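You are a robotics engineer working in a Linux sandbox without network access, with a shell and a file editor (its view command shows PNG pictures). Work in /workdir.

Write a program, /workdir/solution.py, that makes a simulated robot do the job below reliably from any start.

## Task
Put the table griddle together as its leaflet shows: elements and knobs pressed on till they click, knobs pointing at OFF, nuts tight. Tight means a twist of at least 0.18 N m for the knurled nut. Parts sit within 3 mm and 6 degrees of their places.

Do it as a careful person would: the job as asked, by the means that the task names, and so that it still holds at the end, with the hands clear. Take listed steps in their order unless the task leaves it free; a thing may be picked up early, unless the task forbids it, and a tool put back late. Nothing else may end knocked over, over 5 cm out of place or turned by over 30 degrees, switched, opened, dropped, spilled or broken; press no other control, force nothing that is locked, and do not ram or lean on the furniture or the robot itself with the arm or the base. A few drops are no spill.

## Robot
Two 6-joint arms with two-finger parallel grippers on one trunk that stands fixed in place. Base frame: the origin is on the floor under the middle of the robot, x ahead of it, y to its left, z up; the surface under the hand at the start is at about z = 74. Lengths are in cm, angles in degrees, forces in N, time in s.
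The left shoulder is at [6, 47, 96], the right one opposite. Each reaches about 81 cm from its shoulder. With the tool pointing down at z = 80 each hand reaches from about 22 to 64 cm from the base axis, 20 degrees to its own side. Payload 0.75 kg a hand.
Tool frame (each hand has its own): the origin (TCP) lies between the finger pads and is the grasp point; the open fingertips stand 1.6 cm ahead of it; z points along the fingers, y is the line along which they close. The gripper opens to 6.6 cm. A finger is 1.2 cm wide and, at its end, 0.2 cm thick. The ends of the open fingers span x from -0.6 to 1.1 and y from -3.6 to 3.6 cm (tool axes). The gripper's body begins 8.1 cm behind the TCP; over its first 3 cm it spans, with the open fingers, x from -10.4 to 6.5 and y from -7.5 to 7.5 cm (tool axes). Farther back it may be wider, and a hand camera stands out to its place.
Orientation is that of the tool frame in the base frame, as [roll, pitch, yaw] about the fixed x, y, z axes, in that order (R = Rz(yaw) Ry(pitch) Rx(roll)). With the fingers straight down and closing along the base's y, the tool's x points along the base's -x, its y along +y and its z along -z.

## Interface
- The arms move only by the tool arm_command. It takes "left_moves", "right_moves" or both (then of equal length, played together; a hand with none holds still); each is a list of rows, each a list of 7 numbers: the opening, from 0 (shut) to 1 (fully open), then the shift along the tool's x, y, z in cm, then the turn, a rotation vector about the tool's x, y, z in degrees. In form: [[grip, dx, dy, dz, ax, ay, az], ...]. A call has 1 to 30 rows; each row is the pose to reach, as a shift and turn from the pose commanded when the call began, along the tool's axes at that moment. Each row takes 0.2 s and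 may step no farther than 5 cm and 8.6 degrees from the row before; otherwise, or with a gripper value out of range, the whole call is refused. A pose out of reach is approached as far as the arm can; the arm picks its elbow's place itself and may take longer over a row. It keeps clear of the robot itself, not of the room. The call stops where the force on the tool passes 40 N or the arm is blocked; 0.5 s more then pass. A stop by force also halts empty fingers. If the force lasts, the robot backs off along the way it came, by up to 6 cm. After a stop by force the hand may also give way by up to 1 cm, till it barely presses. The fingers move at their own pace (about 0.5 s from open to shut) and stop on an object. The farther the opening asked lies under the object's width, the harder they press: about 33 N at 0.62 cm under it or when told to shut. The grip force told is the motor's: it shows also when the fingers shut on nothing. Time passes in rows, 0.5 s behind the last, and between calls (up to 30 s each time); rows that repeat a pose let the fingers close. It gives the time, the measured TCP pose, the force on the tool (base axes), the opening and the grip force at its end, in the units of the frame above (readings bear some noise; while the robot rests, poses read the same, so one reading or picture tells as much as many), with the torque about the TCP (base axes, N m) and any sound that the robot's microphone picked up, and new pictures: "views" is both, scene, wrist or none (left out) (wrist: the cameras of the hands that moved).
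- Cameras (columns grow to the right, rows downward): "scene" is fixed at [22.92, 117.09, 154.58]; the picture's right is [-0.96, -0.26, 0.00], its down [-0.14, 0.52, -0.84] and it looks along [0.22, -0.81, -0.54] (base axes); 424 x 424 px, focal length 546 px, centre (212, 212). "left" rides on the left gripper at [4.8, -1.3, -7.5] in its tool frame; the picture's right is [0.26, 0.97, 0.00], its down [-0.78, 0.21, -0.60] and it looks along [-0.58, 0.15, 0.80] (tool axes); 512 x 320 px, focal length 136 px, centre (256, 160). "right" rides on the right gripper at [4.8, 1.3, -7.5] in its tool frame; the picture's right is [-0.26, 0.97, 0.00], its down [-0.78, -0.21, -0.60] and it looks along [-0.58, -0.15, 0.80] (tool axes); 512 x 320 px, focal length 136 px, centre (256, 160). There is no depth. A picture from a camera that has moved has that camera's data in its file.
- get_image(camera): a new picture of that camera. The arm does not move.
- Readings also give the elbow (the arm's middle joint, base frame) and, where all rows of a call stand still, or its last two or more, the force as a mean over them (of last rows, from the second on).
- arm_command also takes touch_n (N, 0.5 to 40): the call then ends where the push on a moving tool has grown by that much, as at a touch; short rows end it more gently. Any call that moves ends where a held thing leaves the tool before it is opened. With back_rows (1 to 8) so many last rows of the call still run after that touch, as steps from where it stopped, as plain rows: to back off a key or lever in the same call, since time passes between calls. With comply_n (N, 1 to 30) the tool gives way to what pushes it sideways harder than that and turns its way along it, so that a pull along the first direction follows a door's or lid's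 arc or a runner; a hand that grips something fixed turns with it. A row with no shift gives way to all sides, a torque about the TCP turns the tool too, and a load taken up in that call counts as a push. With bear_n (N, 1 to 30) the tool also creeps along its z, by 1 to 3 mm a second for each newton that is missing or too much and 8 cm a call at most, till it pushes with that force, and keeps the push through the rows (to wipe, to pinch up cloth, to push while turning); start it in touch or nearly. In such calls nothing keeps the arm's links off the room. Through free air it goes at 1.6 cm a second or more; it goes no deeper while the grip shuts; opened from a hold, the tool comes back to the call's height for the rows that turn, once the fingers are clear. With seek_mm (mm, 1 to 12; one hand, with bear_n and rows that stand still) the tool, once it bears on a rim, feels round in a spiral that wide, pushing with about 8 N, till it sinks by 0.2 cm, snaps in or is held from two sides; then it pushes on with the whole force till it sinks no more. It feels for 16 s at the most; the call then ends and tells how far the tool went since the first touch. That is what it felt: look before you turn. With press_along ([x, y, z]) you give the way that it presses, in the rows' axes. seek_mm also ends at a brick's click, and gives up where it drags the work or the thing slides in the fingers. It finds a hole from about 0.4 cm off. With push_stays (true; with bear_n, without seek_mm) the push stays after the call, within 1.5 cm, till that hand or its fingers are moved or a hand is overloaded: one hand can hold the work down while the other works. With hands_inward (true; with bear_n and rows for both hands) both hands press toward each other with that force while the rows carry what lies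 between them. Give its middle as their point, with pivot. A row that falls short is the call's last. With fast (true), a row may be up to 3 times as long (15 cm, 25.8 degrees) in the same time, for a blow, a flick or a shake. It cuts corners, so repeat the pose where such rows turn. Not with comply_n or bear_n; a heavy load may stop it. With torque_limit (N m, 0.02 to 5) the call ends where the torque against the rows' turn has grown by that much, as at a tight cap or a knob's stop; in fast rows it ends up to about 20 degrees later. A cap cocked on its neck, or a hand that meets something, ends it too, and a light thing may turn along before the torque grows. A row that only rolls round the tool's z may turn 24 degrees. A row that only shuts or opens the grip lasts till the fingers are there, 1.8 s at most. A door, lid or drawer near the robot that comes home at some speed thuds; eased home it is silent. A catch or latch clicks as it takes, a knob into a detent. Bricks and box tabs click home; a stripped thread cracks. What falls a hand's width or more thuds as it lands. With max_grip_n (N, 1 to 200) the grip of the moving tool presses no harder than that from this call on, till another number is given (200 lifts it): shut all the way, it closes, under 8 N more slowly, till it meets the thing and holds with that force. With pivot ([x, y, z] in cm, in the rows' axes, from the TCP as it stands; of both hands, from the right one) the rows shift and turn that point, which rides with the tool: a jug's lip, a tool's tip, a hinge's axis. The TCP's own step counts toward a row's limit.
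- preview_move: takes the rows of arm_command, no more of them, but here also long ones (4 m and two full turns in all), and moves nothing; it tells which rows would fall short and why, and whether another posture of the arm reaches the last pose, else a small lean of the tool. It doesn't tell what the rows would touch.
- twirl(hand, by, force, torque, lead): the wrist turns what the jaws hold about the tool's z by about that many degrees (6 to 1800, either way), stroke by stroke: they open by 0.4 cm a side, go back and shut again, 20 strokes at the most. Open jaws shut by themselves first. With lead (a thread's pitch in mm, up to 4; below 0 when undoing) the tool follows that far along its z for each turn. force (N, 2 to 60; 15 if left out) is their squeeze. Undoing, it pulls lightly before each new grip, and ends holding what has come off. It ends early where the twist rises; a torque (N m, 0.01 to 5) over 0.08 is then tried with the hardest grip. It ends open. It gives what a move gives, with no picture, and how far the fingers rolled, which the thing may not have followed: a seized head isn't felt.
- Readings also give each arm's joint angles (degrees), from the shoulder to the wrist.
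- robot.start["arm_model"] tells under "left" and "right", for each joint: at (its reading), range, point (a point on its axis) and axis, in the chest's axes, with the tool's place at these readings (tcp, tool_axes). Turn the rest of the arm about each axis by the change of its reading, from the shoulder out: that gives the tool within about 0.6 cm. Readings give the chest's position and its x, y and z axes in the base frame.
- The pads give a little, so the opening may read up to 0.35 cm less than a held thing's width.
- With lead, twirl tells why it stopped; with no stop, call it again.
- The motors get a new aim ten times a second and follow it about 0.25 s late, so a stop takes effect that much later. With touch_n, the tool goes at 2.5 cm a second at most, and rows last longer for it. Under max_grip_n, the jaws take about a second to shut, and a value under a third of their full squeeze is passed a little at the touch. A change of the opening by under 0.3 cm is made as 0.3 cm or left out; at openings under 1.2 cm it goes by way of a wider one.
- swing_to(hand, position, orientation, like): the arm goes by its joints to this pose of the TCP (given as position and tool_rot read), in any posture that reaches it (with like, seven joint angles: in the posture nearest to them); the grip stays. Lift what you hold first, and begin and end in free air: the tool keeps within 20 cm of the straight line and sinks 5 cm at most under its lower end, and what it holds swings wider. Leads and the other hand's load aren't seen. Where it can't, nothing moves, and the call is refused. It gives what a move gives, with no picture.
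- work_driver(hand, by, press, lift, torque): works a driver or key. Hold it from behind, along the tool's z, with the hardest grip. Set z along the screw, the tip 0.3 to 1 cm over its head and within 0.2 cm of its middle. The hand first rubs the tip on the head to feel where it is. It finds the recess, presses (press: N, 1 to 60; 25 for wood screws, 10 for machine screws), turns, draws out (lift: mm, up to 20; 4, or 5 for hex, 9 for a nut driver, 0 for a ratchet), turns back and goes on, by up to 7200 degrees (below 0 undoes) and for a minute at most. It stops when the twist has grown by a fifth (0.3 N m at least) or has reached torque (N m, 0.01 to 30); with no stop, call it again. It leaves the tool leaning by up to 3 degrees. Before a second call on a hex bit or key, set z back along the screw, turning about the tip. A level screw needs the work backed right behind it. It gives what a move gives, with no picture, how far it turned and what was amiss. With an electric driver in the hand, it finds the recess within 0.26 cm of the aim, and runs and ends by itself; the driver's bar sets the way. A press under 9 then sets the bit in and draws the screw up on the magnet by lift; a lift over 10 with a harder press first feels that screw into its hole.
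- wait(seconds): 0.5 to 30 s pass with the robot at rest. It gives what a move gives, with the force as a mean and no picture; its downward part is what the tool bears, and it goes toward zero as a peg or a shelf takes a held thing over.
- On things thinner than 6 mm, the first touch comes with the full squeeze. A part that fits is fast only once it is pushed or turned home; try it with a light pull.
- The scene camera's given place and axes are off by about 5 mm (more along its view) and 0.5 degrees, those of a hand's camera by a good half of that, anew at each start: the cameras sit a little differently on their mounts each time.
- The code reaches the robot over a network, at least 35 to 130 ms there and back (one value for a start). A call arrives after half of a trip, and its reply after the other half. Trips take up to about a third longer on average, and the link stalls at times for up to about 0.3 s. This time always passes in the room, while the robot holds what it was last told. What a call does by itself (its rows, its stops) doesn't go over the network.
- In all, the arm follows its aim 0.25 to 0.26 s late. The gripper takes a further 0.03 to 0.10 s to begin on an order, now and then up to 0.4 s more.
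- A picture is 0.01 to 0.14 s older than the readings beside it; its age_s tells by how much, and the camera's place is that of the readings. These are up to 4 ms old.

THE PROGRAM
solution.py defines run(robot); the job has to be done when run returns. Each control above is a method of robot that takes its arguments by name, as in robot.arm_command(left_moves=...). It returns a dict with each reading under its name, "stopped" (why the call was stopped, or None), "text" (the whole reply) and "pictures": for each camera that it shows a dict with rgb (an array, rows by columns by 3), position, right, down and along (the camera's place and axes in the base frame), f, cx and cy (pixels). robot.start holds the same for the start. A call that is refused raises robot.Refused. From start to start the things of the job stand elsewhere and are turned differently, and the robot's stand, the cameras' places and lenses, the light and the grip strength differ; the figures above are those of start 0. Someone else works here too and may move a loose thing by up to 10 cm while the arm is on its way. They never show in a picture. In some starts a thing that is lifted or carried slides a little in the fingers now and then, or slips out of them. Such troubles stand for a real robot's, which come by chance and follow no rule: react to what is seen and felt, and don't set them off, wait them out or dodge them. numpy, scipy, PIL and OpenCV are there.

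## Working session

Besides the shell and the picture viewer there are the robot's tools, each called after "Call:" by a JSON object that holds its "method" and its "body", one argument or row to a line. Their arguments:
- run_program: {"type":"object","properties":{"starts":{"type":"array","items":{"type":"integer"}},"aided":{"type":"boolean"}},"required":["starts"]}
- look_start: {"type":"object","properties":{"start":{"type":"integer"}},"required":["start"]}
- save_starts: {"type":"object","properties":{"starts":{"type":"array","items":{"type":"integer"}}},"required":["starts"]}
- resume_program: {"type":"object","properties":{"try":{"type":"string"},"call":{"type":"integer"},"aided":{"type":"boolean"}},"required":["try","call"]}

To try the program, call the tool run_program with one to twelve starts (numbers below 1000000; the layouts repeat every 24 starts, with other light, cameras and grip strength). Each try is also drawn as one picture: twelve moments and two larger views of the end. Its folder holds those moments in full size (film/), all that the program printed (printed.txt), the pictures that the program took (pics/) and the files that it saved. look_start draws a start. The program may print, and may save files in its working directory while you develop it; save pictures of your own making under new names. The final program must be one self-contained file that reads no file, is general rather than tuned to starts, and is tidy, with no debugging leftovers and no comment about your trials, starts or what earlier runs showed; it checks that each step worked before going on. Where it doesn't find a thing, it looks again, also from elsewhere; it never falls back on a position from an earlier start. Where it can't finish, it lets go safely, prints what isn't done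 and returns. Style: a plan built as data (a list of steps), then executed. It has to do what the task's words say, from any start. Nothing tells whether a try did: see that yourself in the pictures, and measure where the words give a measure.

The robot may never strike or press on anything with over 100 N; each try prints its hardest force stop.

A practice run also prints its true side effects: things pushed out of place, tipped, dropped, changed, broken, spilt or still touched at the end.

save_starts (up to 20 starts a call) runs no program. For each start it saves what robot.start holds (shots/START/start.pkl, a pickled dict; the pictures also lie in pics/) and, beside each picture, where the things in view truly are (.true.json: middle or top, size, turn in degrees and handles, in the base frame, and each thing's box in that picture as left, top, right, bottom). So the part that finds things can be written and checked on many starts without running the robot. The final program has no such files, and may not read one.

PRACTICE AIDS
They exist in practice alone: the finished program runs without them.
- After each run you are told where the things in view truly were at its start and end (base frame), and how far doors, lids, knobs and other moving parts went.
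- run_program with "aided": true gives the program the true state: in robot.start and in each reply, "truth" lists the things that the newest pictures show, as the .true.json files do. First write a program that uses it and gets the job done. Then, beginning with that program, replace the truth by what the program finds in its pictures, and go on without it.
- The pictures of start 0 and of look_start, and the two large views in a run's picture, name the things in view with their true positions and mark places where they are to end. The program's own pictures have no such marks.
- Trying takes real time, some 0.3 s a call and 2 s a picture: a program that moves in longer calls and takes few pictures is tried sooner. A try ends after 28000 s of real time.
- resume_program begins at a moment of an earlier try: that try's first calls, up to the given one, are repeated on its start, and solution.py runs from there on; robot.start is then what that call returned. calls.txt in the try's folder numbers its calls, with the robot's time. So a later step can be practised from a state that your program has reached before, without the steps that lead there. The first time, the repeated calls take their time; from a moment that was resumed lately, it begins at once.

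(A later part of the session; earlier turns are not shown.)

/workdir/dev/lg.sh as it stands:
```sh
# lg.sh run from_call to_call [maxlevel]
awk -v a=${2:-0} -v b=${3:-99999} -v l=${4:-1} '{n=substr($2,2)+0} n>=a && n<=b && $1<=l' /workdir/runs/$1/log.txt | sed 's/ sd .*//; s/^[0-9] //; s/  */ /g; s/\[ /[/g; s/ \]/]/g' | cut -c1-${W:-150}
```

```bash
cd /workdir/dev; cat src/k_skills.py
```

```text
# --------------------------------------------------------------------------------------
# Handling the things.
# --------------------------------------------------------------------------------------

ROUGH = spread(0.6, 0.6, 0.2, 0.4, 0.4, 6)
FINE = spread(0.15, 0.15, 0.12, 0.4, 0.4, 1.5)
ASTRAY = spread(0.4, 0.4, 0.3, 4, 4, 4)
IN_HAND = spread(0.1, 0.05, 0.08, 0.7, 1.8, 1.0)
SLID = spread(0.55, 0.06, 0.4, 1.0, 8, 1.2)


class Handler(Surveyor):
    """Picks things up and sets them down."""

    def shows(self, picture, thing, doubt):
        """Whether a picture shows a thing near its pose; if so, the pose is updated from it."""
        fit = self.world.fit(picture, thing, doubt, thing.resting_pose)
        _pose, thing.pose = thing.pose, thing.resting_pose; logfit(self, picture, thing, doubt, fit); thing.pose = _pose  #D
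        seen = fit.quality > thing.kind.sure - 0.08
        if seen:
            self.world.put(thing, picture.pose @ fit.pose)
        return seen

    def measure(self, picture, thing, doubt):
        if not self.shows(picture, thing, doubt):
            raise Missing(thing)

    def measure_load(self, arm, picture):
        """Updates how the thing in a hand lies between the fingers; it may have slid."""
        thing, bite = arm.load, inverse(arm.gripped) @ shift(*BITE)
        if arm.width < EMPTY:
            raise Trouble(f"the {thing.name} slipped out of the fingers")
        thing.pose = arm.pose @ arm.gripped
        clamped = np.diag([1, 1, 1, 0.03, 1, 0.03]) if thing.kind.fixing == "slot" else 1
        near, far = (self.world.fit(picture, thing, moved_spread(bite, doubt * clamped)) for doubt in (IN_HAND, SLID))
        change = to_twist(inverse(near.pose @ bite) @ far.pose @ bite)
        slid = (far.quality > max(near.quality + 0.1, thing.kind.sure) and far.surprise < 3.8
                and change @ np.linalg.solve(IN_HAND, change) > 9)
        if far.quality > near.quality + 0.07: note(1, "SLID", slid, near.quality, far.quality, far.surprise, change)  #D
        fit = far if slid else near
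        logfit(self, picture, thing, moved_spread(bite, SLID if slid else IN_HAND), fit)  #D
        if fit.quality > thing.kind.sure - 0.12 and fit.surprise < 3.8:
            arm.held = inverse(arm.pose) @ picture.pose @ fit.pose
        if slid:
            arm.gripped = arm.held

    def absent(self, pictures, point, radius):
        """The loose things near a point that the pictures should show, but don't."""
        found = []
        for thing in self.world.things:
            if (thing.posture is not None and thing.kind.bites and "guard" not in thing.name
                    and norm((thing.pose[:3, 3] - point)[:2]) < radius):
                fits = [self.world.fit(picture, thing, ROUGH) for picture in pictures]
                note(2, "roll call", thing.name, [(round(f.quality, 2), round(float(f.share), 2), round(norm(f.pose[:3, 3]))) for f in fits])  #D
                if max(fit.share for fit in fits) > 0.7 and max(fit.quality for fit in fits) < 0.33:
                    found.append(thing)
        return found

    def pick(self, thing, arm, grip):
        note(0, "pick", thing.name, arm.hand, thing.pose[:3, 3], "lean", 180 - tilt_of(grip.pose), "skew", grip.skew, arm.joints_at(thing.pose @ grip.pose))  #D
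        wide = max(grip.opening, 4.5)
        clear = self.lift_needed(arm, thing.pose @ grip.pose, wide, 0.6)
        self.travel(arm, raised(thing.pose @ grip.pose, clear + 3), wide)
        self.measure(arm.picture(), thing, ROUGH)
        arm.mishaps.append(thing.pose @ grip.pose)
        if arm.margin(thing.pose @ grip.pose) < 0:
            raise Trouble(f"the {thing.name} is out of this grip's reach")
        arm.approach(raised(thing.pose @ grip.pose, clear))
        self.measure(arm.picture(), thing, FINE)
        arm.opening = grip.opening
        arm.arrive(thing.pose @ grip.pose, max(clear - 0.4, 0))
        arm.grip(0)
        note(1, "gripped", arm.width, "of", grip.width, to_twist(inverse(arm.pose) @ thing.pose @ grip.pose))  #D
        if not -0.45 < arm.width - grip.width < (0.9 if grip.skew else 0.45) or arm.width < EMPTY:
            raise Trouble(f"the fingers missed the {thing.name}")
        astray = to_twist(inverse(arm.pose) @ thing.pose @ grip.pose) * (1, 0, 1, 0, 1, 0)
        taken = grip if arm.width > grip.width + 0.15 else grip.square()
        arm.held = arm.gripped = from_twist(astray) @ inverse(taken.pose)
        arm.load, arm.origin, arm.clicks = thing, arm.pose @ arm.held, 0
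        if thing.home is None:
            thing.home = thing.resting_pose
        thing.seat = thing.posture = None
        arm.move(raised(arm.pose, 2.5), speed=4)
        self.measure_load(arm, arm.picture())
        arm.mishaps.pop()

    def let_go(self, arm, slack=1.2):
        """Stops pushing, opens the fingers and lifts them clear."""
        if arm.load:
            arm.load.pose = arm.pose @ arm.held
        arm.relax()
        arm.grip(arm.width + slack)
        arm.load = None
        arm.move(raised(arm.pose, self.lift_needed(arm, arm.pose, arm.opening, 1.5)), speed=6)

    def set_down(self, arm, pose):
        thing = arm.load
        note(0, "set down", thing.name, pose[:3, 3], yaw_of(pose))  #D
        self.travel(arm, raised(pose, 3.5) @ inverse(arm.held))
        picture = arm.picture()
        self.measure_load(arm, picture)
        for other in self.absent([picture], pose[:3, 3], 13) if pose is not arm.origin else ():
            raise Missing(other)
        arm.land(pose @ inverse(arm.held), arm.held[:3, 3])
        note(1, "landed", (arm.pose @ arm.held - pose)[:3, 3])  #D
        if (arm.pose @ arm.held - pose)[2, 3] > 0.7:
            arm.mishaps.append(arm.pose)
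            arm.origin = None
            raise Trouble(f"something lies under the {thing.name}")
        self.let_go(arm)
        posture = thing.kind.postures()[thing.lie]
        thing.posture = raised(posture, pose[2, 3] - posture[2, 3] - TABLE)
        arm.grip(OPEN)
        self.measure(arm.picture(), thing, FINE * 4)

    def empty_hands(self):
        """Sets down what the hands hold, where it came from if that can be, and lifts them clear."""
        for arm in self.arms:
            if arm.load:
                arm.grip(0)
            if arm.load and arm.width > EMPTY:
                arm.move(raised(arm.pose, 3), speed=4)
                self.world.settle()
                relief = self.world.relief(arm.load)
                spots = list(free_spots(self.world, arm.load, relief, arm.load.kind.postures()[arm.load.lie]))
                if (arm.origin is not None and tilt_of(arm.origin) < 5
                        and not self.world.base.covers(arm.origin[:3, 3], 0)):
                    spots = [arm.origin]
                costs = grip_costs(arm, spots, [Grip(inverse(arm.held), arm.width)], relief)[:, 0]
                costs += [0.05 * norm((spot - arm.pose)[:3, 3]) for spot in spots]
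                self.set_down(arm, spots[costs.argmin()])
            elif arm.load or self.lift_needed(arm, arm.pose, arm.width, 0.5):
                self.let_go(arm)

    def search(self, thing):
        """Looks for a thing around where it was last, and then all over the table."""
        world, point, pictures = self.world, np.r_[thing.pose[:2, 3], TABLE], []
        near, far = sorted(self.arms, key=lambda arm: norm(point - SHOULDERS[arm.hand]))
        levels = (0, FLOOR, DECK) if world.base.covers(point, 6) else (0,)
        postures = [raised(posture, level) for level in levels for posture in thing.kind.postures()]
        world.things.remove(thing)
        try:
            for arm, roll in ((None, 0), (near, None), (far, None), (near, 70), (far, 70)):
                pictures += self.sweep(arm, roll) if arm else filter(
                    None, [self.view(near, point, 24, roll) for roll in (-50, 50)])
                for found in self.find(TopView(pictures), thing.name, 1, postures) if pictures else ():
                    thing.pose, thing.posture = found.pose, found.posture
                    world.things.remove(found)
                    note(0, "FOUND", thing.name, thing.pose[:3, 3], tilt_of(thing.pose))  #D
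                    return
            raise Impasse(f"the {thing.name} was not found again")
        finally:
            world.things.append(thing)

    def find_again(self, thing):
        """Finds out where a thing is now."""
        world = self.world
        if thing is world.base:
            world.put(thing, self.find_base(thing.pose[:3, 3]))
            for picture in self.overview(thing.pose[:3, 3]):
                self.measure(picture, thing, ROUGH * 4)
        elif thing.posture is None and world.base.covers(thing.pose[:3, 3], 1):
            looks = zip(self.close_looks(thing.middle), (ASTRAY, FINE * 4))
            if not all(self.shows(picture, thing, doubt) for picture, doubt in looks):
                self.search(thing)
        elif "guard" in thing.name:
            rack = world.named("rack")[0]
            before = inverse(rack.pose)
            self.search(rack)
            for other in world.things:
                if "guard" in other.name and other.seat is None:
                    other.pose, other.posture = rack.pose @ before @ other.pose, shift(z=RACK_FLOOR)
        else:
            self.search(thing)

    def review(self, point):
        """Looks over the things around a point, and finds those again that have been moved."""
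        for thing in self.absent(self.overview(point), point, 32):
            self.find_again(thing)

    def persist(self, action, choose):
        """Repeats an action on what is chosen for it, until it reports that it is done."""
        doubtful = []
        for _ in range(10):
            try:
                while doubtful:
                    self.empty_hands()
                    self.find_again(doubtful[-1])
                    doubtful.pop()
                self.world.settle()
                thing, choice = choose()
                doubtful = [thing]
                if action(thing, choice):
                    return
                doubtful = []
            except Impasse:
                raise
            except Trouble as trouble:
                note(0, "TROUBLE", trouble)  #D
                print("Trying again:", trouble)
                if isinstance(trouble, Missing) and trouble.thing not in doubtful:
                    doubtful.append(trouble.thing)
        raise Impasse("it did not work in several tries")

    def choose(self, things, goal):
        """Of some things, the one to take to a goal, and how. Bulky ones near the robot go first."""
        things = [thing for thing in things if thing.posture is None] or things
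        options = [(thing, goal.from_poses([thing.pose], self.world.relief(thing))[0]) for thing in things]
        least = min([costs[0] for _, costs in goal.options.values()], default=np.inf)
        if min(choice.cost for _, choice in options) > least + HOP_COST and "guard" not in things[0].name:
            options += [(thing, choose_hop(self.arms, self.world, thing, goal)) for thing in things]
        note(1, "choose", least, [(round(float(c.cost), 1), c.arm and c.arm.hand) for _, c in options])  #D
        thing, choice = min(options, key=lambda pair: pair[1].cost + 0.03 * pair[0].kind.bulk * pair[0].pose[0, 3])
        if not choice.arm or not goal.options:
            raise Impasse(f"no grip takes the {thing.name} to its place")
        return thing, choice

    def hop(self, thing, choice):
        self.pick(thing, choice.arm, choice.grip)
        self.set_down(choice.arm, choice.spot)
        return True

    def bring(self, things, make_goal, finish):
        """Takes one of some things to a goal, by way of other spots where it must."""
        def action(thing, choice):
            if choice.spot is not None:
                return not self.hop(thing, choice)
            self.pick(thing, choice.arm, choice.grip)
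            goal = make_goal()
            twin = grip_costs(choice.arm, goal.poses, [choice.grip], goal.relief, True).argmin()
            choice.arm.mishaps.append(goal.poses[twin] @ choice.grip.pose)
            finish(choice.arm, turn(z=thing.kind.yaws()[twin]))
            choice.arm.mishaps.pop()
            return True
        self.persist(action, lambda: self.choose(things, make_goal()))
```

```bash
cd /workdir/dev; cat show.py; grep -n "def rest_shape" -A12 src/c_parts.py; sed -n 1,123p src/g_kinds.py
```

```text
"""show.py run n1 n2 ... [run2 n...]: pictures with the fits made in them; env C=x0,y0,x1,y1 S=scale N=cols RAW=1"""
from lib import *
import sys
ims=[];lab=[]
crop=eval(os.environ.get('C','166,50,346,210'));sc=int(os.environ.get('S',3))
for a in sys.argv[1:]:
    if '_' in a: L=calls(a);P={r['n']:r for n,k,r in L if n=='get_image'};continue
    raw=a.endswith('r') or os.environ.get('RAW');n=int(a.rstrip('r'))
    n=min(P,key=lambda m:abs(m-n));pic=Picture(dec(list(P[n]['pictures'].values())[0]))
    fits={k['name']:k['pose'] for nm,k,r in L if nm=='data:fit' and k['n']==n}
    ims.append(draw(pic,[] if raw else [(KINDS[a].shape,b) for a,b in fits.items() if a!='base' or os.environ.get('B')],sc,crop));lab.append(n)
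sheet(ims,int(os.environ.get('N',3)),labels=lab)
# --------------------------------------------------------------------------------------
# The kinds of things: how each is recognised, gripped and fitted.
# --------------------------------------------------------------------------------------

ANY = (-9, 9)


@dataclass
class Grip:
    """The tool's pose in a thing's frame. A skewed grip turns the thing square as it closes."""
    pose: np.ndarray
    width: float
    cost: float = 0.0
    skew: float = 0.0
    up: np.ndarray = field(default_factory=UP.copy)

    def square(self):
        point = carry(self.pose, BITE)
        return Grip(shift(*point) @ turn(*-self.skew * self.up) @ shift(*-point) @ self.pose, self.width)

    @property
    def opening(self):
        angle = abs(self.skew) * RAD
        return min(self.width / np.cos(angle) + 2.2 * np.tan(angle) + 1.3, OPEN)


@dataclass(eq=False)
class Kind:
    shape: Shape
    period: float = 360.0       # the turn after which it looks the same; 0 if it is round
    sure: float = 0.55          # a fit of this quality leaves no doubt
    tints: tuple = (ANY,) * 3   # the ranges of its tint
    bites: tuple = ()           # x, y, height of the fingertips, yaw, width, cost
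    lean: float = 48.0          # how far the tool may lean in a grip
    entry: float = 0.0          # how far above its seat it first meets the base
    play: float = 0.08          # how far off it may be and still go in
    rim: float = 0.0            # how far above its seat the fingertips have to stay
    fixing: str = "lay"         # lay, slot, click or screw
    leeway: float = 0.33        # how far off its seat a picture may show it
    bulk: float = 1.0           # how hard it is to find a spot to set it down
    snug: tuple = ()            # a force that squares it against a wall of its seat
    pats: tuple = ()            # like the bites, for pressing it home with the fingertips
    toppled: tuple = ()         # the postures in which it may lie after a fall, with their bites

    @property
    def bed(self):
        """How far it has to sink at its seat's mouth to show that it is going in."""
        return 0.33 if self.fixing == "screw" else min(0.7 * self.entry, 0.62)

    def yaws(self):
        return np.arange(0, 360, self.period or 20)

    def drop(self, grip_pose):
        """How far above its seat the fingers have to let go of it."""
        return max(self.rim - carry(grip_pose, TIPS)[:, 2].min(), 0)

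    def postures(self):
        return [np.eye(4)] + [posture for posture, _ in self.toppled]

    def grips(self, skews=(0,), posture=0):
        """The grips for one of its postures."""
        grips, is_round = [], not self.period and not posture
        for (x, y, height, yaw, width, cost), side, lean, skew in itertools.product(
                self.toppled[posture - 1][1] if posture else self.bites, self.yaws() if is_round else (0, 180),
                np.arange(-self.lean, self.lean + 1, 6), (0,) if is_round else skews):
            bite = BITE * (0.2 if self.fixing == "screw" else 1, 1, 1)
            pose = flat_pose(x, y, 0, yaw + side + skew) @ turn(y=lean) @ DOWN @ shift(*-bite)
            pose = inverse(self.postures()[posture]) @ raised(pose, height - carry(pose, TIPS)[:, 2].min())
            grips.append(Grip(pose, width, cost + (lean / 24) ** 2 + abs(skew) / 6, skew, self.postures()[posture][2, :3]))
        return grips


def rest_shape():
    shape = slab_shape(3.5, 0.7, 1.17, step=0.2)
    shape.samples[shape.samples[:, 2] > 1.16, 7] = LIT
    return shape


def plate_kind(ribbed):
    return Kind(plate_shape(ribbed), 360, 0.58, ((-9, -0.1), ANY, ANY),
                [(0, -5.69, 0.95, 0, 0.6, 0)], 42, DECK - LEDGE, bulk=6, snug=(0, -6, 0))


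def guard_kind(half):
    return Kind(guard_shape(half), 180, 0.5, lean=36, entry=DECK - GROOVE, fixing="slot", leeway=1.2, bulk=20,
                bites=[(x, 0, 4.6, 0, 0.27, abs(x) / 4) for x in (0, -3, 3)])


KINDS = {
    "base": Kind(base_shape()),
    "leaflet": Kind(leaflet_shape(), bulk=20),
    "rack": Kind(rack_shape(), 360, 0.47, bulk=20),
    "flat plate": plate_kind(False),
    "ribbed plate": plate_kind(True),
    "heating element": Kind(element_shape(), 360, 0.62, ((-9, 0), ANY, ANY),
                            [(0, 0.1, 0.45, 90, 3.6, 0)], 42, 0.65, 0.06, fixing="click", bulk=6,
                            pats=[(0, 0, 1.47, yaw, 0, 0) for yaw in (0, 45, 90, 135)]),
    "side handle": Kind(slab_shape(1.7, 4.8, 1.4, DARK, (-3.2, 0, 3.2)), 180, 0.56,
                        ((-9, -0.2), (0.12, 9), ANY),
                        [(0, y, 0.75, 90, 3.4, abs(y)) for y in (0, -2.5, 2.5)], 48, 2.5, 0.06, 1.45,
                        pats=[(0, 0, 1.4, 0, 4.0, 0), (0, 0, 1.4, 90, 2.0, 3)]),
    "grease cup": Kind(cup_shape(), 180, 0.56, ((-9, -0.2), ANY, ANY),
                       [(0, 0, 1.75, 0, 3.4, 0.7), (0, 0, 1.75, 90, 5.2, 0)], 42, DECK - WELL),
    "pin block": Kind(slab_shape(1.38, 3.2, 2.1, EITHER, (-2, 2), DARK), 180, 0.6,
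                      ((-0.4, 0.5), (0.1, 9), (0.15, 9)),
                      [(0, y, 0.9, 90, 2.76, abs(y) / 2) for y in (0, -1.5, 1.5)]),
    "ceramic rest": Kind(rest_shape(), 180, 0.6, ((0.12, 9), (-0.12, 0.12), (-0.15, 0.15)),
                         [(x, 0, 0.55, 0, 1.4, abs(x) / 2) for x in (0, -2, 2)], 48, 0.6, 0.12, 0.62, bulk=1.5),
    "knob": Kind(knob_shape(), 360, 0.53, ((-9, -0.3), ANY, ANY),
                 [(0, 0, 1.2, 90, 0.9, 0), (0, 0, 1.2, 0, 3.13, 0.7)], 42, 0.9, 0.06, fixing="click",
                 pats=[(0, 0, 2.35, 90, 0, 0)]),
    "lock pin": Kind(pin_shape(), 0, 0.57, (ANY, ANY, (0.2, 9)),
                     [(0, 0, 2.05, 0, 1.56, 0)], 48, 1.7, rim=1.75,
                     toppled=[(shift(-2.6, 0, 0.78) @ turn(y=90), [(0, 0, 0.2, 0, 1.56, 0)])]),
    "knurled nut": Kind(nut_shape(), 0, 0.52, (ANY, (-0.2, 0.2), (-0.25, 0.25)),
                        [(0, 0, 0.35, 0, 2.54, 0)], 48, 1.1, 0.06, fixing="screw"),
    "short guard": guard_kind(6.0),
    "long guard": guard_kind(12.5),
}

# What the table holds besides the base and the guards in their rack; one plate is ribbed.
INVENTORY = {"rack": 1, "flat plate": 2, "heating element": 2, "side handle": 2, "grease cup": 1,
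             "pin block": 1, "ceramic rest": 2, "knob": 3, "lock pin": 2, "knurled nut": 2}
```

```bash
cd /workdir/dev; C=176,70,336,230 S=3 N=4 python show.py 033_start62 302r 304r 306r 308r 340r 342r 344r 414r; W=170 sh lg.sh 033_start62 440 520 1 | grep "pick\|CHECK\|press\|peck\|SAID" | cut -c1-130
```

```text
[448 817s] peck 0 offset [0. 0.] at [0.04 0.14 0.01 0.2 -0.11 -0.48] sunk 0.59 of 0.31
[455 827s] CHECK ceramic rest seated 0.85 astray 0.86 share 0.83 [0.07 0.02 -0.11] [1.35 0.61 -0.39] True
[455 827s] pick heating element right [32.02 -19.5 74.] lean 0.0 skew 0 [46.63 28.01 113.83 0.82 35.1 67.94]
[468 853s] peck 0 offset [0. 0.] at [0.02 -0. 0.11 -0.08 0.1 0.01] sunk 0.54 of 0.45
[469 855s] press 10 [0.06 0.04 0.09] [2.4 2.5 15.1]
[470 856s] press 16 [0.02 0.06 0.04] [-1.5 -0.7 23.4]
[471 858s] SAID arm_command ['heard: snap']
[471 858s] press 21 [0. 0.02 -0.04] [-0.2 0.5 25.8]
[476 863s] CHECK heating element seated 0.75 astray 0.77 share 0.88 [0. -0. 0.01] [0.59 0.23 -0.22] True
[476 863s] pick heating element right [52.18 -22.81 74.] lean 12.0 skew 0 [26.28 58.23 53.19 4.64 76.95 16.36]
[491 897s] peck 0 offset [0. 0.] at [0.03 0.1 0.71 0.19 -0.26 -0.07] sunk -0.06 of 0.45
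[492 900s] peck 1 offset [-0.04 0.04] at [-0.06 0.03 0.18 -0.12 -0.27 0.06] sunk 0.47 of 0.43
[493 902s] press 10 [-0.09 0.04 0.08] [4.2 8.1 13.2]
[494 903s] press 16 [-0.09 0. 0.06] [2.1 4.1 17.7]
[495 904s] press 21 [-0.11 0. 0.03] [1.6 1.3 19.9]
[496 906s] SAID arm_command ['heard: snap']
[496 906s] press 25 [-0.12 0.02 -0.07] [6.1 9.4 26.2]
[498 908s] SAID arm_command ['heard: pop']
[501 911s] CHECK heating element seated 0.88 astray 0.9 share 0.93 [0.03 0. 0.27] [-1.47 1.18 0.43] True
[501 911s] pick ribbed plate left [37.65 31.75 74.] lean 24.0 skew 0 [-25.07 39.65 93.59 -13.95 67.88 -23.84]
[516 946s] peck 0 offset [0. 0.] at [0.05 -0.1 0. 0.07 -0.02 -0.09] sunk 0.6 of 0.42
```

View /workdir/v/a.png

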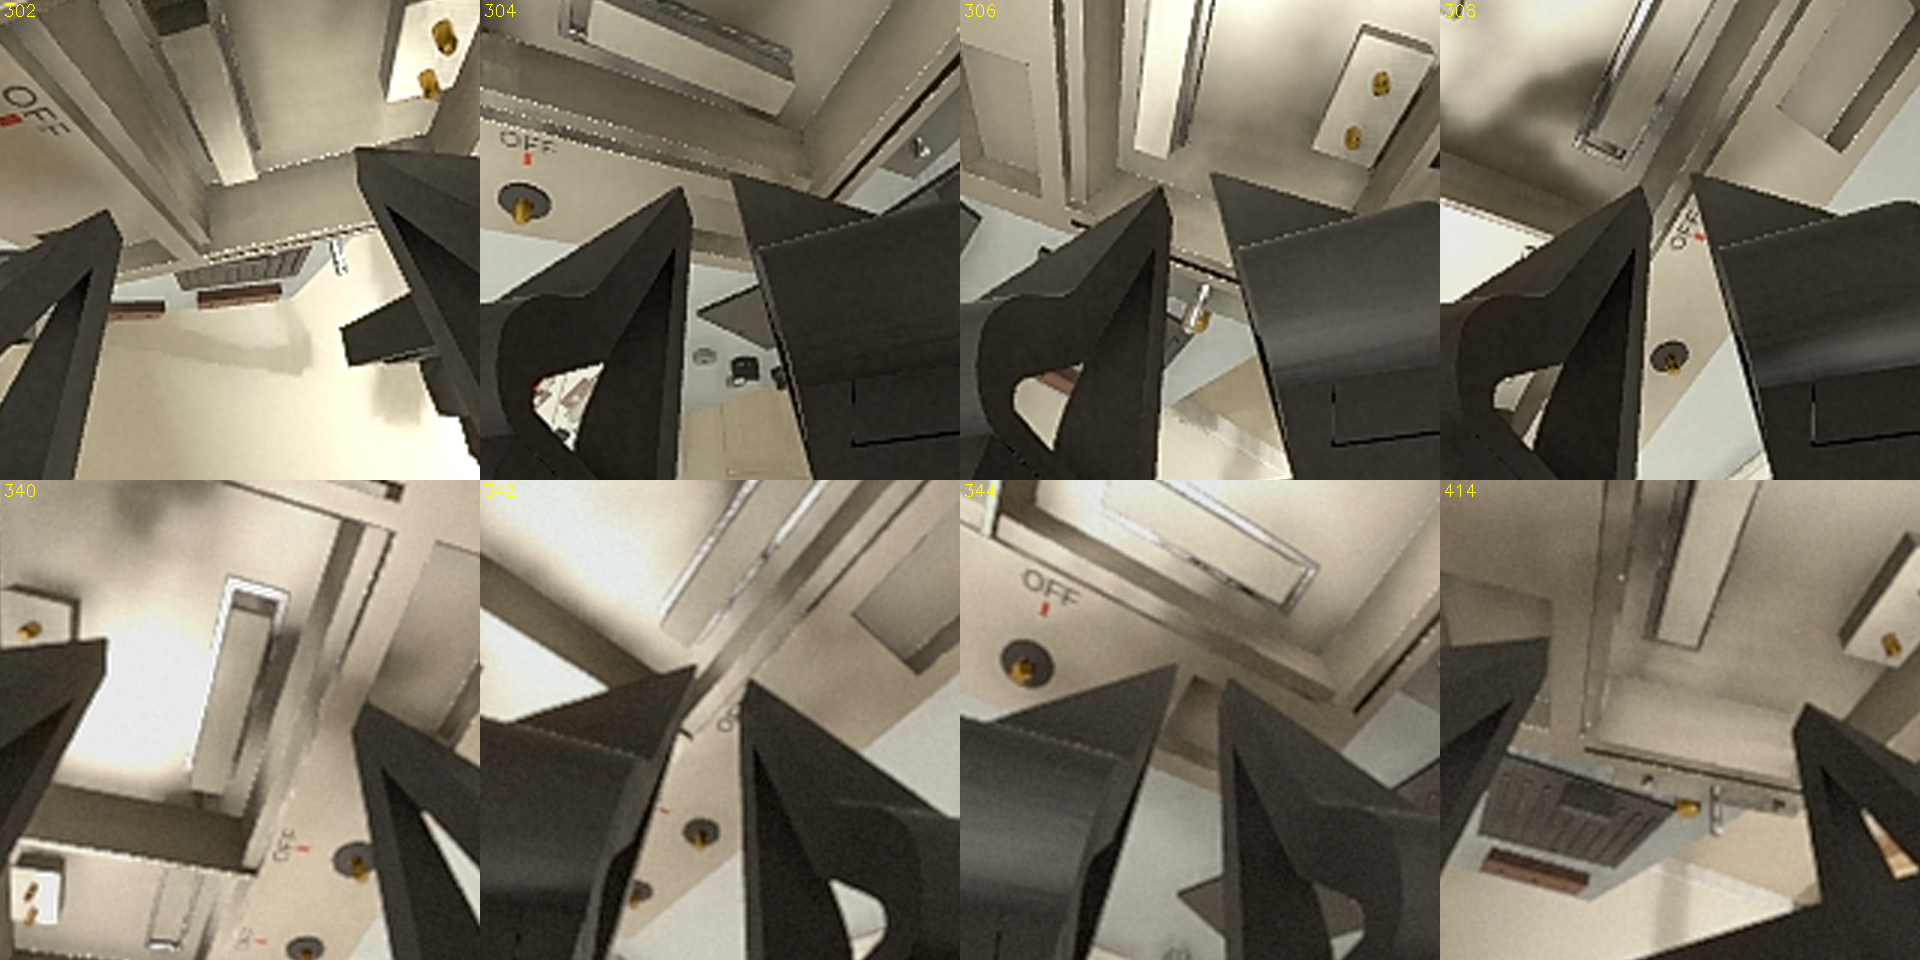

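```bash
cd /workdir/dev; grep -h "heard" ../runs/0[123]*/log.txt | sed 's/.*heard: //; s/['"'"'\]].*//' | sort | uniq -c; grep "heard.*pop" ../runs/0[123]*/log.txt | cut -c1-100; cat > t.py <<'E'
import glob,re,sys,numpy as np
name=sys.argv[1]
for p in sorted(glob.glob('../runs/0[23]*/log.txt')):
    if p[8:11]<'026': continue
    s='';pk=sk=''
    for l in open(p):
        v=[np.array(x.split(),float) for x in re.findall(r'\[([-0-9. ]+)\]',l)]
        if ' peck ' in l: pk='p%s z%.2f'%(l.split()[4],v[1][2])
        if ' sink ' in l: sk='%.2f'%v[0][2]
        if 'CHECK '+name in l:
            w=l.split();a=w.index('seated');s+=' | %s %s g%.2f x%.2f y%.2f z%.2f t%.1f,%.1f %s'%(pk,sk,float(w[a+3])-float(w[a+1]),*v[0],*v[1][:2],w[-1][0]);pk=sk=''
    print(p[8:19].replace('start',''),s.replace('0.','.'))
E
python t.py 'ceramic rest' | cut -c1-200
```

```text
      1 pop
    117 snap
      2 thud
      1 thud, thud
../runs/033_start62/log.txt:1 [498 908s] SAID arm_command  ['heard: pop']
026_44  | p0 z-.08 -.08 g.02 x-.13 y.01 z-.14 t2.8,-3.1 F | p0 z-.06 -.06 g.02 x.07 y.01 z-.09 t-2.1,.2 T
026_45 
026_46  | p0 z-.02 -.02 g.07 x.12 y.02 z-.34 t-1.4,3.6 T | p0 z.07 .07 g.04 x-.07 y.03 z-.30 t-.7,1.5 T
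026_47  | p0 z.03 .03 g.01 x.01 y-.02 z-.08 t.8,-.6 T | p0 z-.01 -.01 g.01 x.02 y.05 z-.12 t2.0,.2 T
027_44 
027_45 
027_46  | p0 z.13 .13 g.01 x-.08 y.02 z-.09 t-.3,.0 T | p0 z-.06 -.06 g.01 x-.08 y-.00 z-.05 t-2.1,-.2 T
027_47  | p0 z.05 .05 g.01 x.02 y-.04 z-.14 t-.3,-.3 T | p0 z-.12 -.12 g.00 x-.01 y.04 z-.13 t1.7,.6 T
028_44  | p1 z.07 .07 g.01 x-.08 y-.01 z-.01 t1.0,1.4 T | p0 z-.14 -.14 g.01 x-.04 y-.03 z-.03 t-2.1,-.2 T
028_45  | p0 z-.08 -.08 g.02 x.00 y-.05 z-.17 t-2.4,-.7 T | p0 z-.10 -.10 g-.14 x-.24 y-1.51 z-.40 t2.5,-2.1 F
028_46  | p0 z-.07 -.07 g.03 x-.16 y.04 z-.33 t-.1,2.2 F | p0 z.15 .15 g-.01 x.02 y.00 z-.25 t-.0,-3.9 T
028_47  | p0 z-.08 -.08 g.02 x-.08 y-.06 z-.26 t-.3,-5.4 F | p0 z.02 .02 g.00 x.07 y.00 z.07 t.6,-1.3 T
029_48  | p0 z.06 .06 g.02 x.04 y-.01 z-.05 t-1.2,.5 T | p0 z-.08 -.08 g.01 x-.02 y.05 z-.02 t-.7,3.4 T
029_49  | p0 z.39 .38 g.00 x-.03 y.01 z-.00 t1.8,.3 T | p0 z.05 .05 g.02 x-.09 y-.01 z.04 t1.4,1.5 T
029_50  | p0 z.05 .05 g.06 x-.13 y-.05 z-.30 t.1,4.5 F |   g.02 x-.07 y-.07 z-.21 t-2.8,-1.4 T | p0 z.05 .05 g.05 x-.08 y-.05 z-.21 t-.3,-4.2 F |   g.03 x-.03 y-.05 z-.18 t-.2,.1 T
029_51  | p0 z-.11 -.11 g.03 x.07 y-.06 z-.29 t-.8,-1.2 T | p0 z-.04 -.04 g.01 x-.02 y-.00 z-.25 t-.1,1.3 T
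030_48  | p1 z.09 .10 g.01 x.01 y-.02 z.00 t-1.1,.8 T | p0 z.15 .10 g.02 x.05 y.09 z-.12 t1.5,2.6 T
030_49  | p0 z.19 .05 g.01 x-.07 y.03 z.01 t1.0,1.1 T | p0 z.02 -.02 g.04 x.10 y-.06 z.16 t-1.6,-4.2 T
030_52  | p0 z.17 .11 g.03 x.03 y-.03 z-.21 t.3,-.6 T | p0 z.14 .10 g.02 x.06 y-.01 z-.18 t.9,-.3 T
030_59  | p1 z-.10 -.09 g.08 x.21 y.03 z-.27 t-1.9,-1.1 T | p1 z-.06 -.08 g.01 x-.02 y-.02 z.04 t-1.3,-.2 T
031_53  | p1 z-.05 -.07 g.02 x.09 y-.05 z-.14 t-1.6,-.4 T | p0 z.15 .11 g.01 x.06 y.07 z-.10 t1.2,2.7 T
031_54  | p1 z-.06 -.07 g-.01 x-.13 y.00 z-.02 t.3,-4.7 T | p0 z.03 .02 g.00 x-.04 y-.01 z.04 t-1.2,1.1 T
031_55  | p0 z.24 .24 g.01 x.06 y-.02 z-.07 t-.8,.2 T | p0 z.09 .09 g.02 x.08 y-.03 z-.09 t-.7,.3 T
031_56  | p0 z-.02 -.02 g.01 x-.11 y-.03 z-.22 t-.4,4.5 F | p0 z.11 .03 g.01 x.04 y-.03 z-.11 t-2.0,-.4 T
032_57  | p1 z-.11 -.11 g.01 x.04 y-.04 z.16 t-2.3,1.1 T | p0 z-.14 -.19 g.03 x.10 y-.04 z-.19 t-.6,-.7 T
032_58  | p0 z-.02 -.02 g.03 x-.13 y-.03 z-.19 t-.9,5.5 F | p0 z-.13 -.13 g.00 x-.30 y-.03 z-.21 t-.0,2.3 F
032_60  | p1 z-.10 -.09 g-.02 x.04 y-.04 z-.28 t-.7,2.8 T | p0 z.20 .19 g.00 x.07 y-.02 z-.02 t-.6,.1 T
032_61  | p0 z-.09 -.09 g-.02 x-.13 y-.02 z.04 t-.8,-1.7 T | p0 z.01 -.02 g.00 x.06 y.06 z-.09 t3.2,4.4 T
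033_62  | p11 z.32 .24 g.15 x.47 y-.01 z.25 t-4.8,-4.0 F |   g.10 x.52 y.01 z.21 t1.3,-2.6 F |   g.01 x.51 y.01 z.17 t1.3,-3.4 F |   g.11 x.50 y-.01 z.10 t1.2,-3.7 F | p5 z.19 .15 g.15 x.21 y.11 z.93 
033_63  | p0 z.04 .00 g.01 x.01 y-.04 z.01 t-3.0,.7 T | p0 z.08 .05 g.01 x.05 y-.02 z-.04 t-1.9,.5 T
033_64  | p0 z.07 .07 g.01 x.02 y-.02 z-.08 t-.7,.4 T | p0 z.07 .09 g.02 x-.05 y.04 z-.03 t2.6,-.5 T
033_65  | p0 z.08 .02 g.05 x.03 y-.02 z-.11 t-.2,.3 T | p0 z-.13 -.13 g.02 x-.08 y.04 z-.22 t.3,.5 T
```

```bash
cd /workdir/dev; python t.py 'grease cup' | grep "|" | cut -c1-170; python t.py 'side handle' | grep "|" | tail -17| cut -c1-170; cp t.py stats.py
```

```text
028_44  | p1 z.29 .04 g.02 x.07 y.09 z-.44 t2.1,-1.2 F |   g.25 x.08 y-.46 z-.21 t19.0,-.9 F |   g.12 x.02 y-.33 z-.22 t21.2,.7 F |   g.23 x.03 y-.27 z-.38 t23.8,.2 F | p
028_45  | p0 z-.29 -.29 g.20 x.09 y-.04 z-.86 t-1.4,-.0 F |   g.33 x.08 y-.09 z-.82 t1.5,.4 F |   g.39 x.08 y-.08 z-.81 t1.1,-.7 F |   g.28 x.04 y-.10 z-.81 t.7,-.9 F | p
028_46  | p0 z-.35 -.35 g.34 x.07 y-.03 z-.74 t-.8,-1.4 F |   g.25 x.07 y-.04 z-.70 t.1,-.6 F |   g.38 x.07 y-.02 z-.76 t.1,-.4 F |   g.39 x.04 y-.02 z-.74 t.2,-.8 F | p0
029_50  | p1 z.75 .45 g.18 x-.10 y-.06 z.55 t-1.7,-14.1 F |   g.15 x.02 y-.10 z.92 t4.0,-1.1 F |   g.11 x-.05 y-.05 z.64 t1.0,-1.2 F |   g.08 x-.12 y-.03 z.47 t.9,-1.5 F 
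029_51  | p1 z.71 .01 g.01 x-.07 y.10 z-.13 t-.5,.1 T
030_49  | p5 z.68 -.13 g.04 x-.02 y-.18 z-.23 t1.2,.0 T
031_53  | p0 z.40 -.11 g.03 x.06 y-.06 z-.11 t-2.5,.3 T
031_54  | p1 z.38 -.15 g.01 x-.11 y.10 z.28 t-4.3,-3.6 F
031_55  | p1 z.65 -.11 g.03 x-.05 y-.07 z.04 t-2.5,5.5 F |   g.04 x.14 y-.02 z-.22 t-.1,-.0 T
031_56  | p0 z.38 -.10 g.01 x-.12 y.04 z-.07 t1.3,.0 T
032_57  | p0 z.44 -.13 g.01 x.02 y-.03 z-.10 t-.8,.2 T
032_58  | p0 z.34 -.09 g.02 x-.10 y.01 z-.08 t-.5,3.6 T
032_60  | p0 z.31 -.07 g-.01 x.03 y-.09 z.22 t4.6,3.7 F
033_62  | p1 z.31 -.10 g.03 x-.02 y-.15 z-.10 t-1.0,.9 T
033_63  | p0 z.48 -.08 g.03 x.08 y-.06 z.04 t-3.0,.5 T
033_64  | p0 z.35 -.08 g.01 x.09 y-.03 z-.14 t-.8,-.4 T
033_65  | p0 z.39 -.07 g-.01 x.04 y.09 z-.13 t-6.8,-.3 T
029_51  | p0 z1.44 .74 g.00 x.04 y-.04 z.20 t.0,-.9 T | p0 z1.51 .69 g.01 x.06 y.25 z.36 t.5,-.5 F
030_48  | p0 z1.29 .43 g.01 x.02 y-.02 z.05 t2.2,1.9 T | p0 z1.64 .47 g.00 x-.01 y.08 z-.09 t.1,.1 T
030_49  | p0 z1.52 .67 g.05 x.07 y-.01 z-.02 t1.4,-3.6 T | p0 z1.62 .55 g-.11 x-.14 y.26 z.44 t-.0,-1.4 F
030_52  | p0 z1.36 .53 g.06 x-.13 y.00 z.02 t.3,4.2 T | p0 z1.50 .77 g.00 x.00 y-.01 z-.03 t.3,-.5 T
030_59  | p1 z1.82 .45 g.00 x-.14 y-.01 z-.06 t1.1,3.4 T | p1 z1.79 .70 g-.03 x.04 y.04 z-.06 t-3.2,-1.6 T
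031_53  | p0 z1.40 .43 g.04 x-.01 y.08 z-.15 t-.9,-.1 T | p0 z1.45 .75 g-.02 x.03 y-.06 z-.06 t-.3,.1 T
031_54  | p0 z1.58 .65 g.08 x.10 y.03 z.02 t-.3,-2.4 T | p1 z1.52 .50 g-.05 x.02 y.02 z.18 t2.8,-2.6 F
031_55  | p1 z1.60 .57 g.00 x.18 y.05 z-.05 t.6,-5.2 F | p0 z1.52 .44 g-.08 x.17 y-.04 z.14 t-.8,9.3 F
031_56  | p1 z1.73 .59 g.01 x-.02 y.03 z.09 t2.9,.5 T | p0 z1.32 .65 g-.02 x.15 y-.07 z-.02 t2.1,-2.8 T
032_57  | p1 z1.65 .64 g-.04 x.08 y-.11 z.07 t3.6,-8.3 F | p0 z1.47 .45 g.00 x.05 y-.01 z-.03 t.2,.2 T
032_58  | p0 z1.60 .46 g-.04 x.11 y-.07 z.04 t2.0,-7.1 F | p0 z1.46 .56 g.00 x.03 y-.05 z-.06 t-.5,.2 T
032_60  | p0 z1.33 .64 g.04 x-.04 y.13 z.02 t-5.2,5.9 F |   g.02 x.06 y-.09 z.94 t-.0,-.8 F | p0 z1.60 .43 g.00 x.04 y-.11 z-.03 t.4,.0 T
032_61  | p1 z1.61 .90 g.05 x.13 y.04 z.01 t.9,-4.5 T | p0 z1.60 .92 g.05 x.83 y.56 z.38 t-2.1,.4 F |   g.08 x.33 y-.14 z-.42 t1.7,-.4 F |   g.11 x.16 y-.18 z-.81 t-2.5,-
033_62  | p0 z1.53 .43 g.11 x.09 y-.03 z.04 t-.8,-4.1 T | p0 z1.40 .53 g-.03 x-.00 y.01 z-.06 t-.7,-.6 T
033_63  | p1 z1.61 .77 g.04 x-.09 y.14 z.03 t-.3,5.2 T | p0 z1.48 .52 g.00 x.01 y-.05 z-.09 t-.1,.7 T
033_64  | p1 z1.72 .75 g.20 x.05 y-.04 z.06 t-.4,-5.1 T | p0 z1.41 .70 g.00 x.00 y-.08 z-.07 t.3,.4 T
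033_65  | p0 z1.54 .45 g-.03 x.01 y-.00 z.05 t2.3,1.1 T | p0 z1.56 .45 g.00 x-.07 y-.02 z-.06 t4.1,1.9 T
```

```bash
cd /workdir/dev; W=140 sh lg.sh 033_start62 997 1056 2 | grep -v "choose\|measure knob" | sed 's/surprise//' | head -40; sed -n 196,225p src/d_vision.py
```

```text
[1004 1959s] gripped 3.08 of 3.13 [0.11 0.07 0.09 -0.16 -0.07 0.12]
[1008 1968s] measure base q 0.85 share 0.07  1.03 [-0.03 0.16 0.09 0.19 0.08 0.08]
[1010 1971s] measure base q 0.8 share 0.02  1.11 [-0.01 -0.02 0.1 0.28 0.1 -0.24]
[1011 1974s] peck 0 offset [0. 0.] at [0.03 -0.12 0.31 -0.02 -0.37 -0.3] sunk 0.59 of 0.62
[1012 1978s] peck 1 offset [-0.04 0.04] at [-0.04 -0.24 1. -0.54 -0.37 0.07] sunk -0.1 of 0.6
[1013 1981s] peck 2 offset [0.01 -0.08] at [0.03 -0.02 0.85 -0.32 -0.07 0.18] sunk 0.05 of 0.58
[1014 1985s] peck 3 offset [0.06 0.07] at [-0.03 0.07 0.29 0.01 -0.12 -0.19] sunk 0.61 of 0.56
[1015 1986s] press 10 [-0.05 0.09 0.2] [5.7 -7.5 9.4]
[1016 1988s] press 16 [-0.07 0.14 0.17] [8.9 -10.3 14.7]
[1017 1989s] press 21 [-0.1 0.16 0.15] [9.8 -10.9 17.2]
[1018 1991s] press 25 [-0.1 0.18 0.14] [13.4 -15.3 22.3]
[1023 1999s] measure base q 0.0 share 0.0  0.0 [0. 0. -0. 0. 0. 0.]
[1023 1999s] TROUBLE the base is not seen where it should be
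[1024 1999s] base 0.38 [78.71 7.78 74.42] 96.49
[1026 2006s] base 0.64 [42.84 1.7 74.11] 109.59
[1031 2017s] measure base q 0.83 share 0.13  0.41 [-0.02 0.02 0.04 0.14 -0.29 -0.17]
[1031 2017s] measure base q 0.93 share 0.12  0.25 [-0.06 -0.01 0.06 0.15 -0.05 0.09]
[1035 2022s] pick knob right [53.2 -4.93 80.09] lean 24.0 skew 0 [45.29 51.09 55.63 -12.21 49.66 31.6]
[1041 2033s] gripped 0.9 of 0.9 [-0.04 0.02 -0.05 0.01 -0.01 0.16]
[1045 2038s] measure base q 0.88 share 0.05  0.17 [-0.02 0.06 -0.01 0.01 -0. -0.13]
[1047 2041s] measure base q 0.91 share 0.05  0.22 [-0. 0.02 -0. 0.05 0.01 -0.]
[1048 2044s] peck 0 offset [0. 0.] at [0.07 -0.03 0.16 -0.1 0.09 -0.19] sunk 0.74 of 0.62
[1049 2046s] press 10 [0.07 -0. 0.11] [4. 3.6 10.1]
[1050 2047s] press 16 [0.05 0.04 0.08] [2.5 1.4 16.1]
[1051 2049s] press 21 [0.06 0.05 0.06] [7.1 5.5 20.9]
[1052 2050s] SAID arm_command ['heard: snap']
[1052 2050s] press 25 [0.02 0.05 -0.06] [15.6 13.7 21.2]
        guesses = np.vstack([best, best[(rng.random(count) ** 2 * len(best)).astype(int)] + noise])
    chosen = [best[0]]
    for guess in best[1:12]:
        if min(norm((guess - other) * gain) for other in chosen) > 2.0:
            chosen.append(guess)
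    return np.array(chosen[:3]) @ root.T


def refine(outline, pose, expected, covariance, widths=(1.6, 1.2, 0.9, 0.7, 0.7)):
    """Least squares on the nearest edges, held to the expected pose by its covariance."""
    if len(outline.points) < 8:
        return Fit(expected, covariance)
    prior = np.linalg.inv(covariance + 1e-9 * np.eye(6))
    noise = 0.4 ** 2 * (1 + len(outline.points) / 60)
    for width in widths:
        outline.place(pose)
        offsets, strength = outline.nearest_edges(width)
        slope = np.einsum("ni,nij->nj", outline.normals, outline.motion)
        weighted = slope.T * (strength * outline.weights / noise)
        information = weighted @ slope
        away = to_twist(inverse(expected) @ pose)
        step = np.linalg.solve(information + prior, weighted @ offsets - prior @ away)
        pose = pose @ from_twist(step)
    return Fit(pose, np.linalg.inv(information + prior),
               float(np.average(strength, weights=outline.weights)), outline.share,
               len(offsets), float(np.sqrt(away @ prior @ away)), information)


def locate(picture, shape, expected, covariance, others=(), shaded=False):
    """Fits a shape near its expected pose. Others are (shape, pose) pairs that may hide it."""
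```

```bash
cd /workdir/dev; for r in ../runs/029* ../runs/03[012]*; do echo "-- $r $(grep 'base moved' $r/log.txt | awk '{print $2}' | wc -l)"; awk '/base moved/&&!f{l=$0} /== step 23/{f=1;print l} f' $r/log.txt | grep "slide\|hold\|base moved\|TROUBLE" | grep -v "inf" | sed 's/^[0-9] //; s/  */ /g; s/\[ /[/g; s/ \]/]/g; s/^\[[0-9]* [0-9]*s\] //' | awk '/^slide/{n++;next} /^hold/{if($2!=h)printf "%s ",$2;h=$2;next} /TROUBLE/{printf "T(%s %s %s) ",$9,$12,$14;next} {printf "n%d -> %s %s %s; ",n,$3,$4,$6;n=0;h=""}'; echo; done | grep -v "^$" | cut -c1-420
```

```text
-- ../runs/029_start48 1
-- ../runs/029_start49 1
-- ../runs/029_start50 3
n0 -> [51.85 -0.42 -86.79; 
-- ../runs/029_start51 4
n0 -> [41.79 -7.97 117.1; 
-- ../runs/030_start48 2
-- ../runs/030_start49 5
n0 -> [37.93 -4.35 120.24; right T((right arm blocked) n7 -> [38.71 -2.94 113.88; left right T((left arm blocked) n3 -> [40.59 -2.23 114.45; right T((right arm blocked) n5 -> [41.34 -1.38 109.74; left right n13 -> [52.83 1.06 93.31; 
-- ../runs/030_start52 2
-- ../runs/030_start59 2
-- ../runs/031_start53 6
n0 -> [34.63 -9.11 -89.92; left right T((left held left) n1 -> [36.88 -9.03 -89.03; left right T((left held left) n1 -> [37.65 -9.08 -88.6; left right T((left held left) n1 -> [39.64 -9.27 -88.7; left right T((right held left) n1 -> [41.89 -9.41 -87.14; left right T((left held left) n1 -> [44.17 -9.67 -87.1; left right T((right held left) 
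-- ../runs/031_start54 4
n0 -> [39.17 -4.54 -60.13; right n6 -> [41.5 -2.11 -73.36; left right T((left held left) n7 -> [47.71 -2.16 -90.31; left right n4 -> [51.22 -1.52 -95.24; 
-- ../runs/031_start55 5
n0 -> [39.06 -6.03 -90.13; left right T((right force the) n2 -> [41.51 -4.38 -91.5; left right T((right force the) n2 -> [43.63 -3.15 -92.27; left right T((right force the) n1 -> [45.02 -2.27 -93.34; left right T((right force the) 
-- ../runs/031_start56 3
n0 -> [39.35 -7.53 -90.72; left right T((left held left) n5 -> [46.73 -6.72 -94.65; left right T((right held left) n1 -> [48.4 -6.48 -95.81; left right 
-- ../runs/032_start57 5
n0 -> [38.04 -4.38 -70.12; right n6 -> [38.13 -4.2 -71.0; left right T((left arm blocked;) n3 -> [38.94 -3.88 -70.91; right n4 -> [39.88 -2.73 -77.35; left right n16 -> [52.68 -0.99 -93.04; 
-- ../runs/032_start58 10
n0 -> [34.25 -4.36 -86.43; left right T((right force the) n2 -> [35.66 -3.83 -88.17; left right T((right force the) n3 -> [37.28 -2.55 -90.96; left right T((right force the) n1 -> [38.04 -2.15 -92.44; left right T((right force the) n4 -> [41.92 0.32 -97.57; left right T((right force the) n2 -> [42.45 0.69 -98.95; left right T((right force the) n2 -> [43.47 1.4 -101.32; left right T((right force the) n2 -> [44.56 2.08
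-- ../runs/032_start60 5
n0 -> [36.96 -2.84 -75.42; right n5 -> [36.83 -3.02 -75.81; left right T((left arm blocked) n4 -> [38.65 -2.08 -76.38; right n2 -> [38.45 -2.51 -77.33; left right n15 -> [51. -0.27 -94.89; 
-- ../runs/032_start61 1
```

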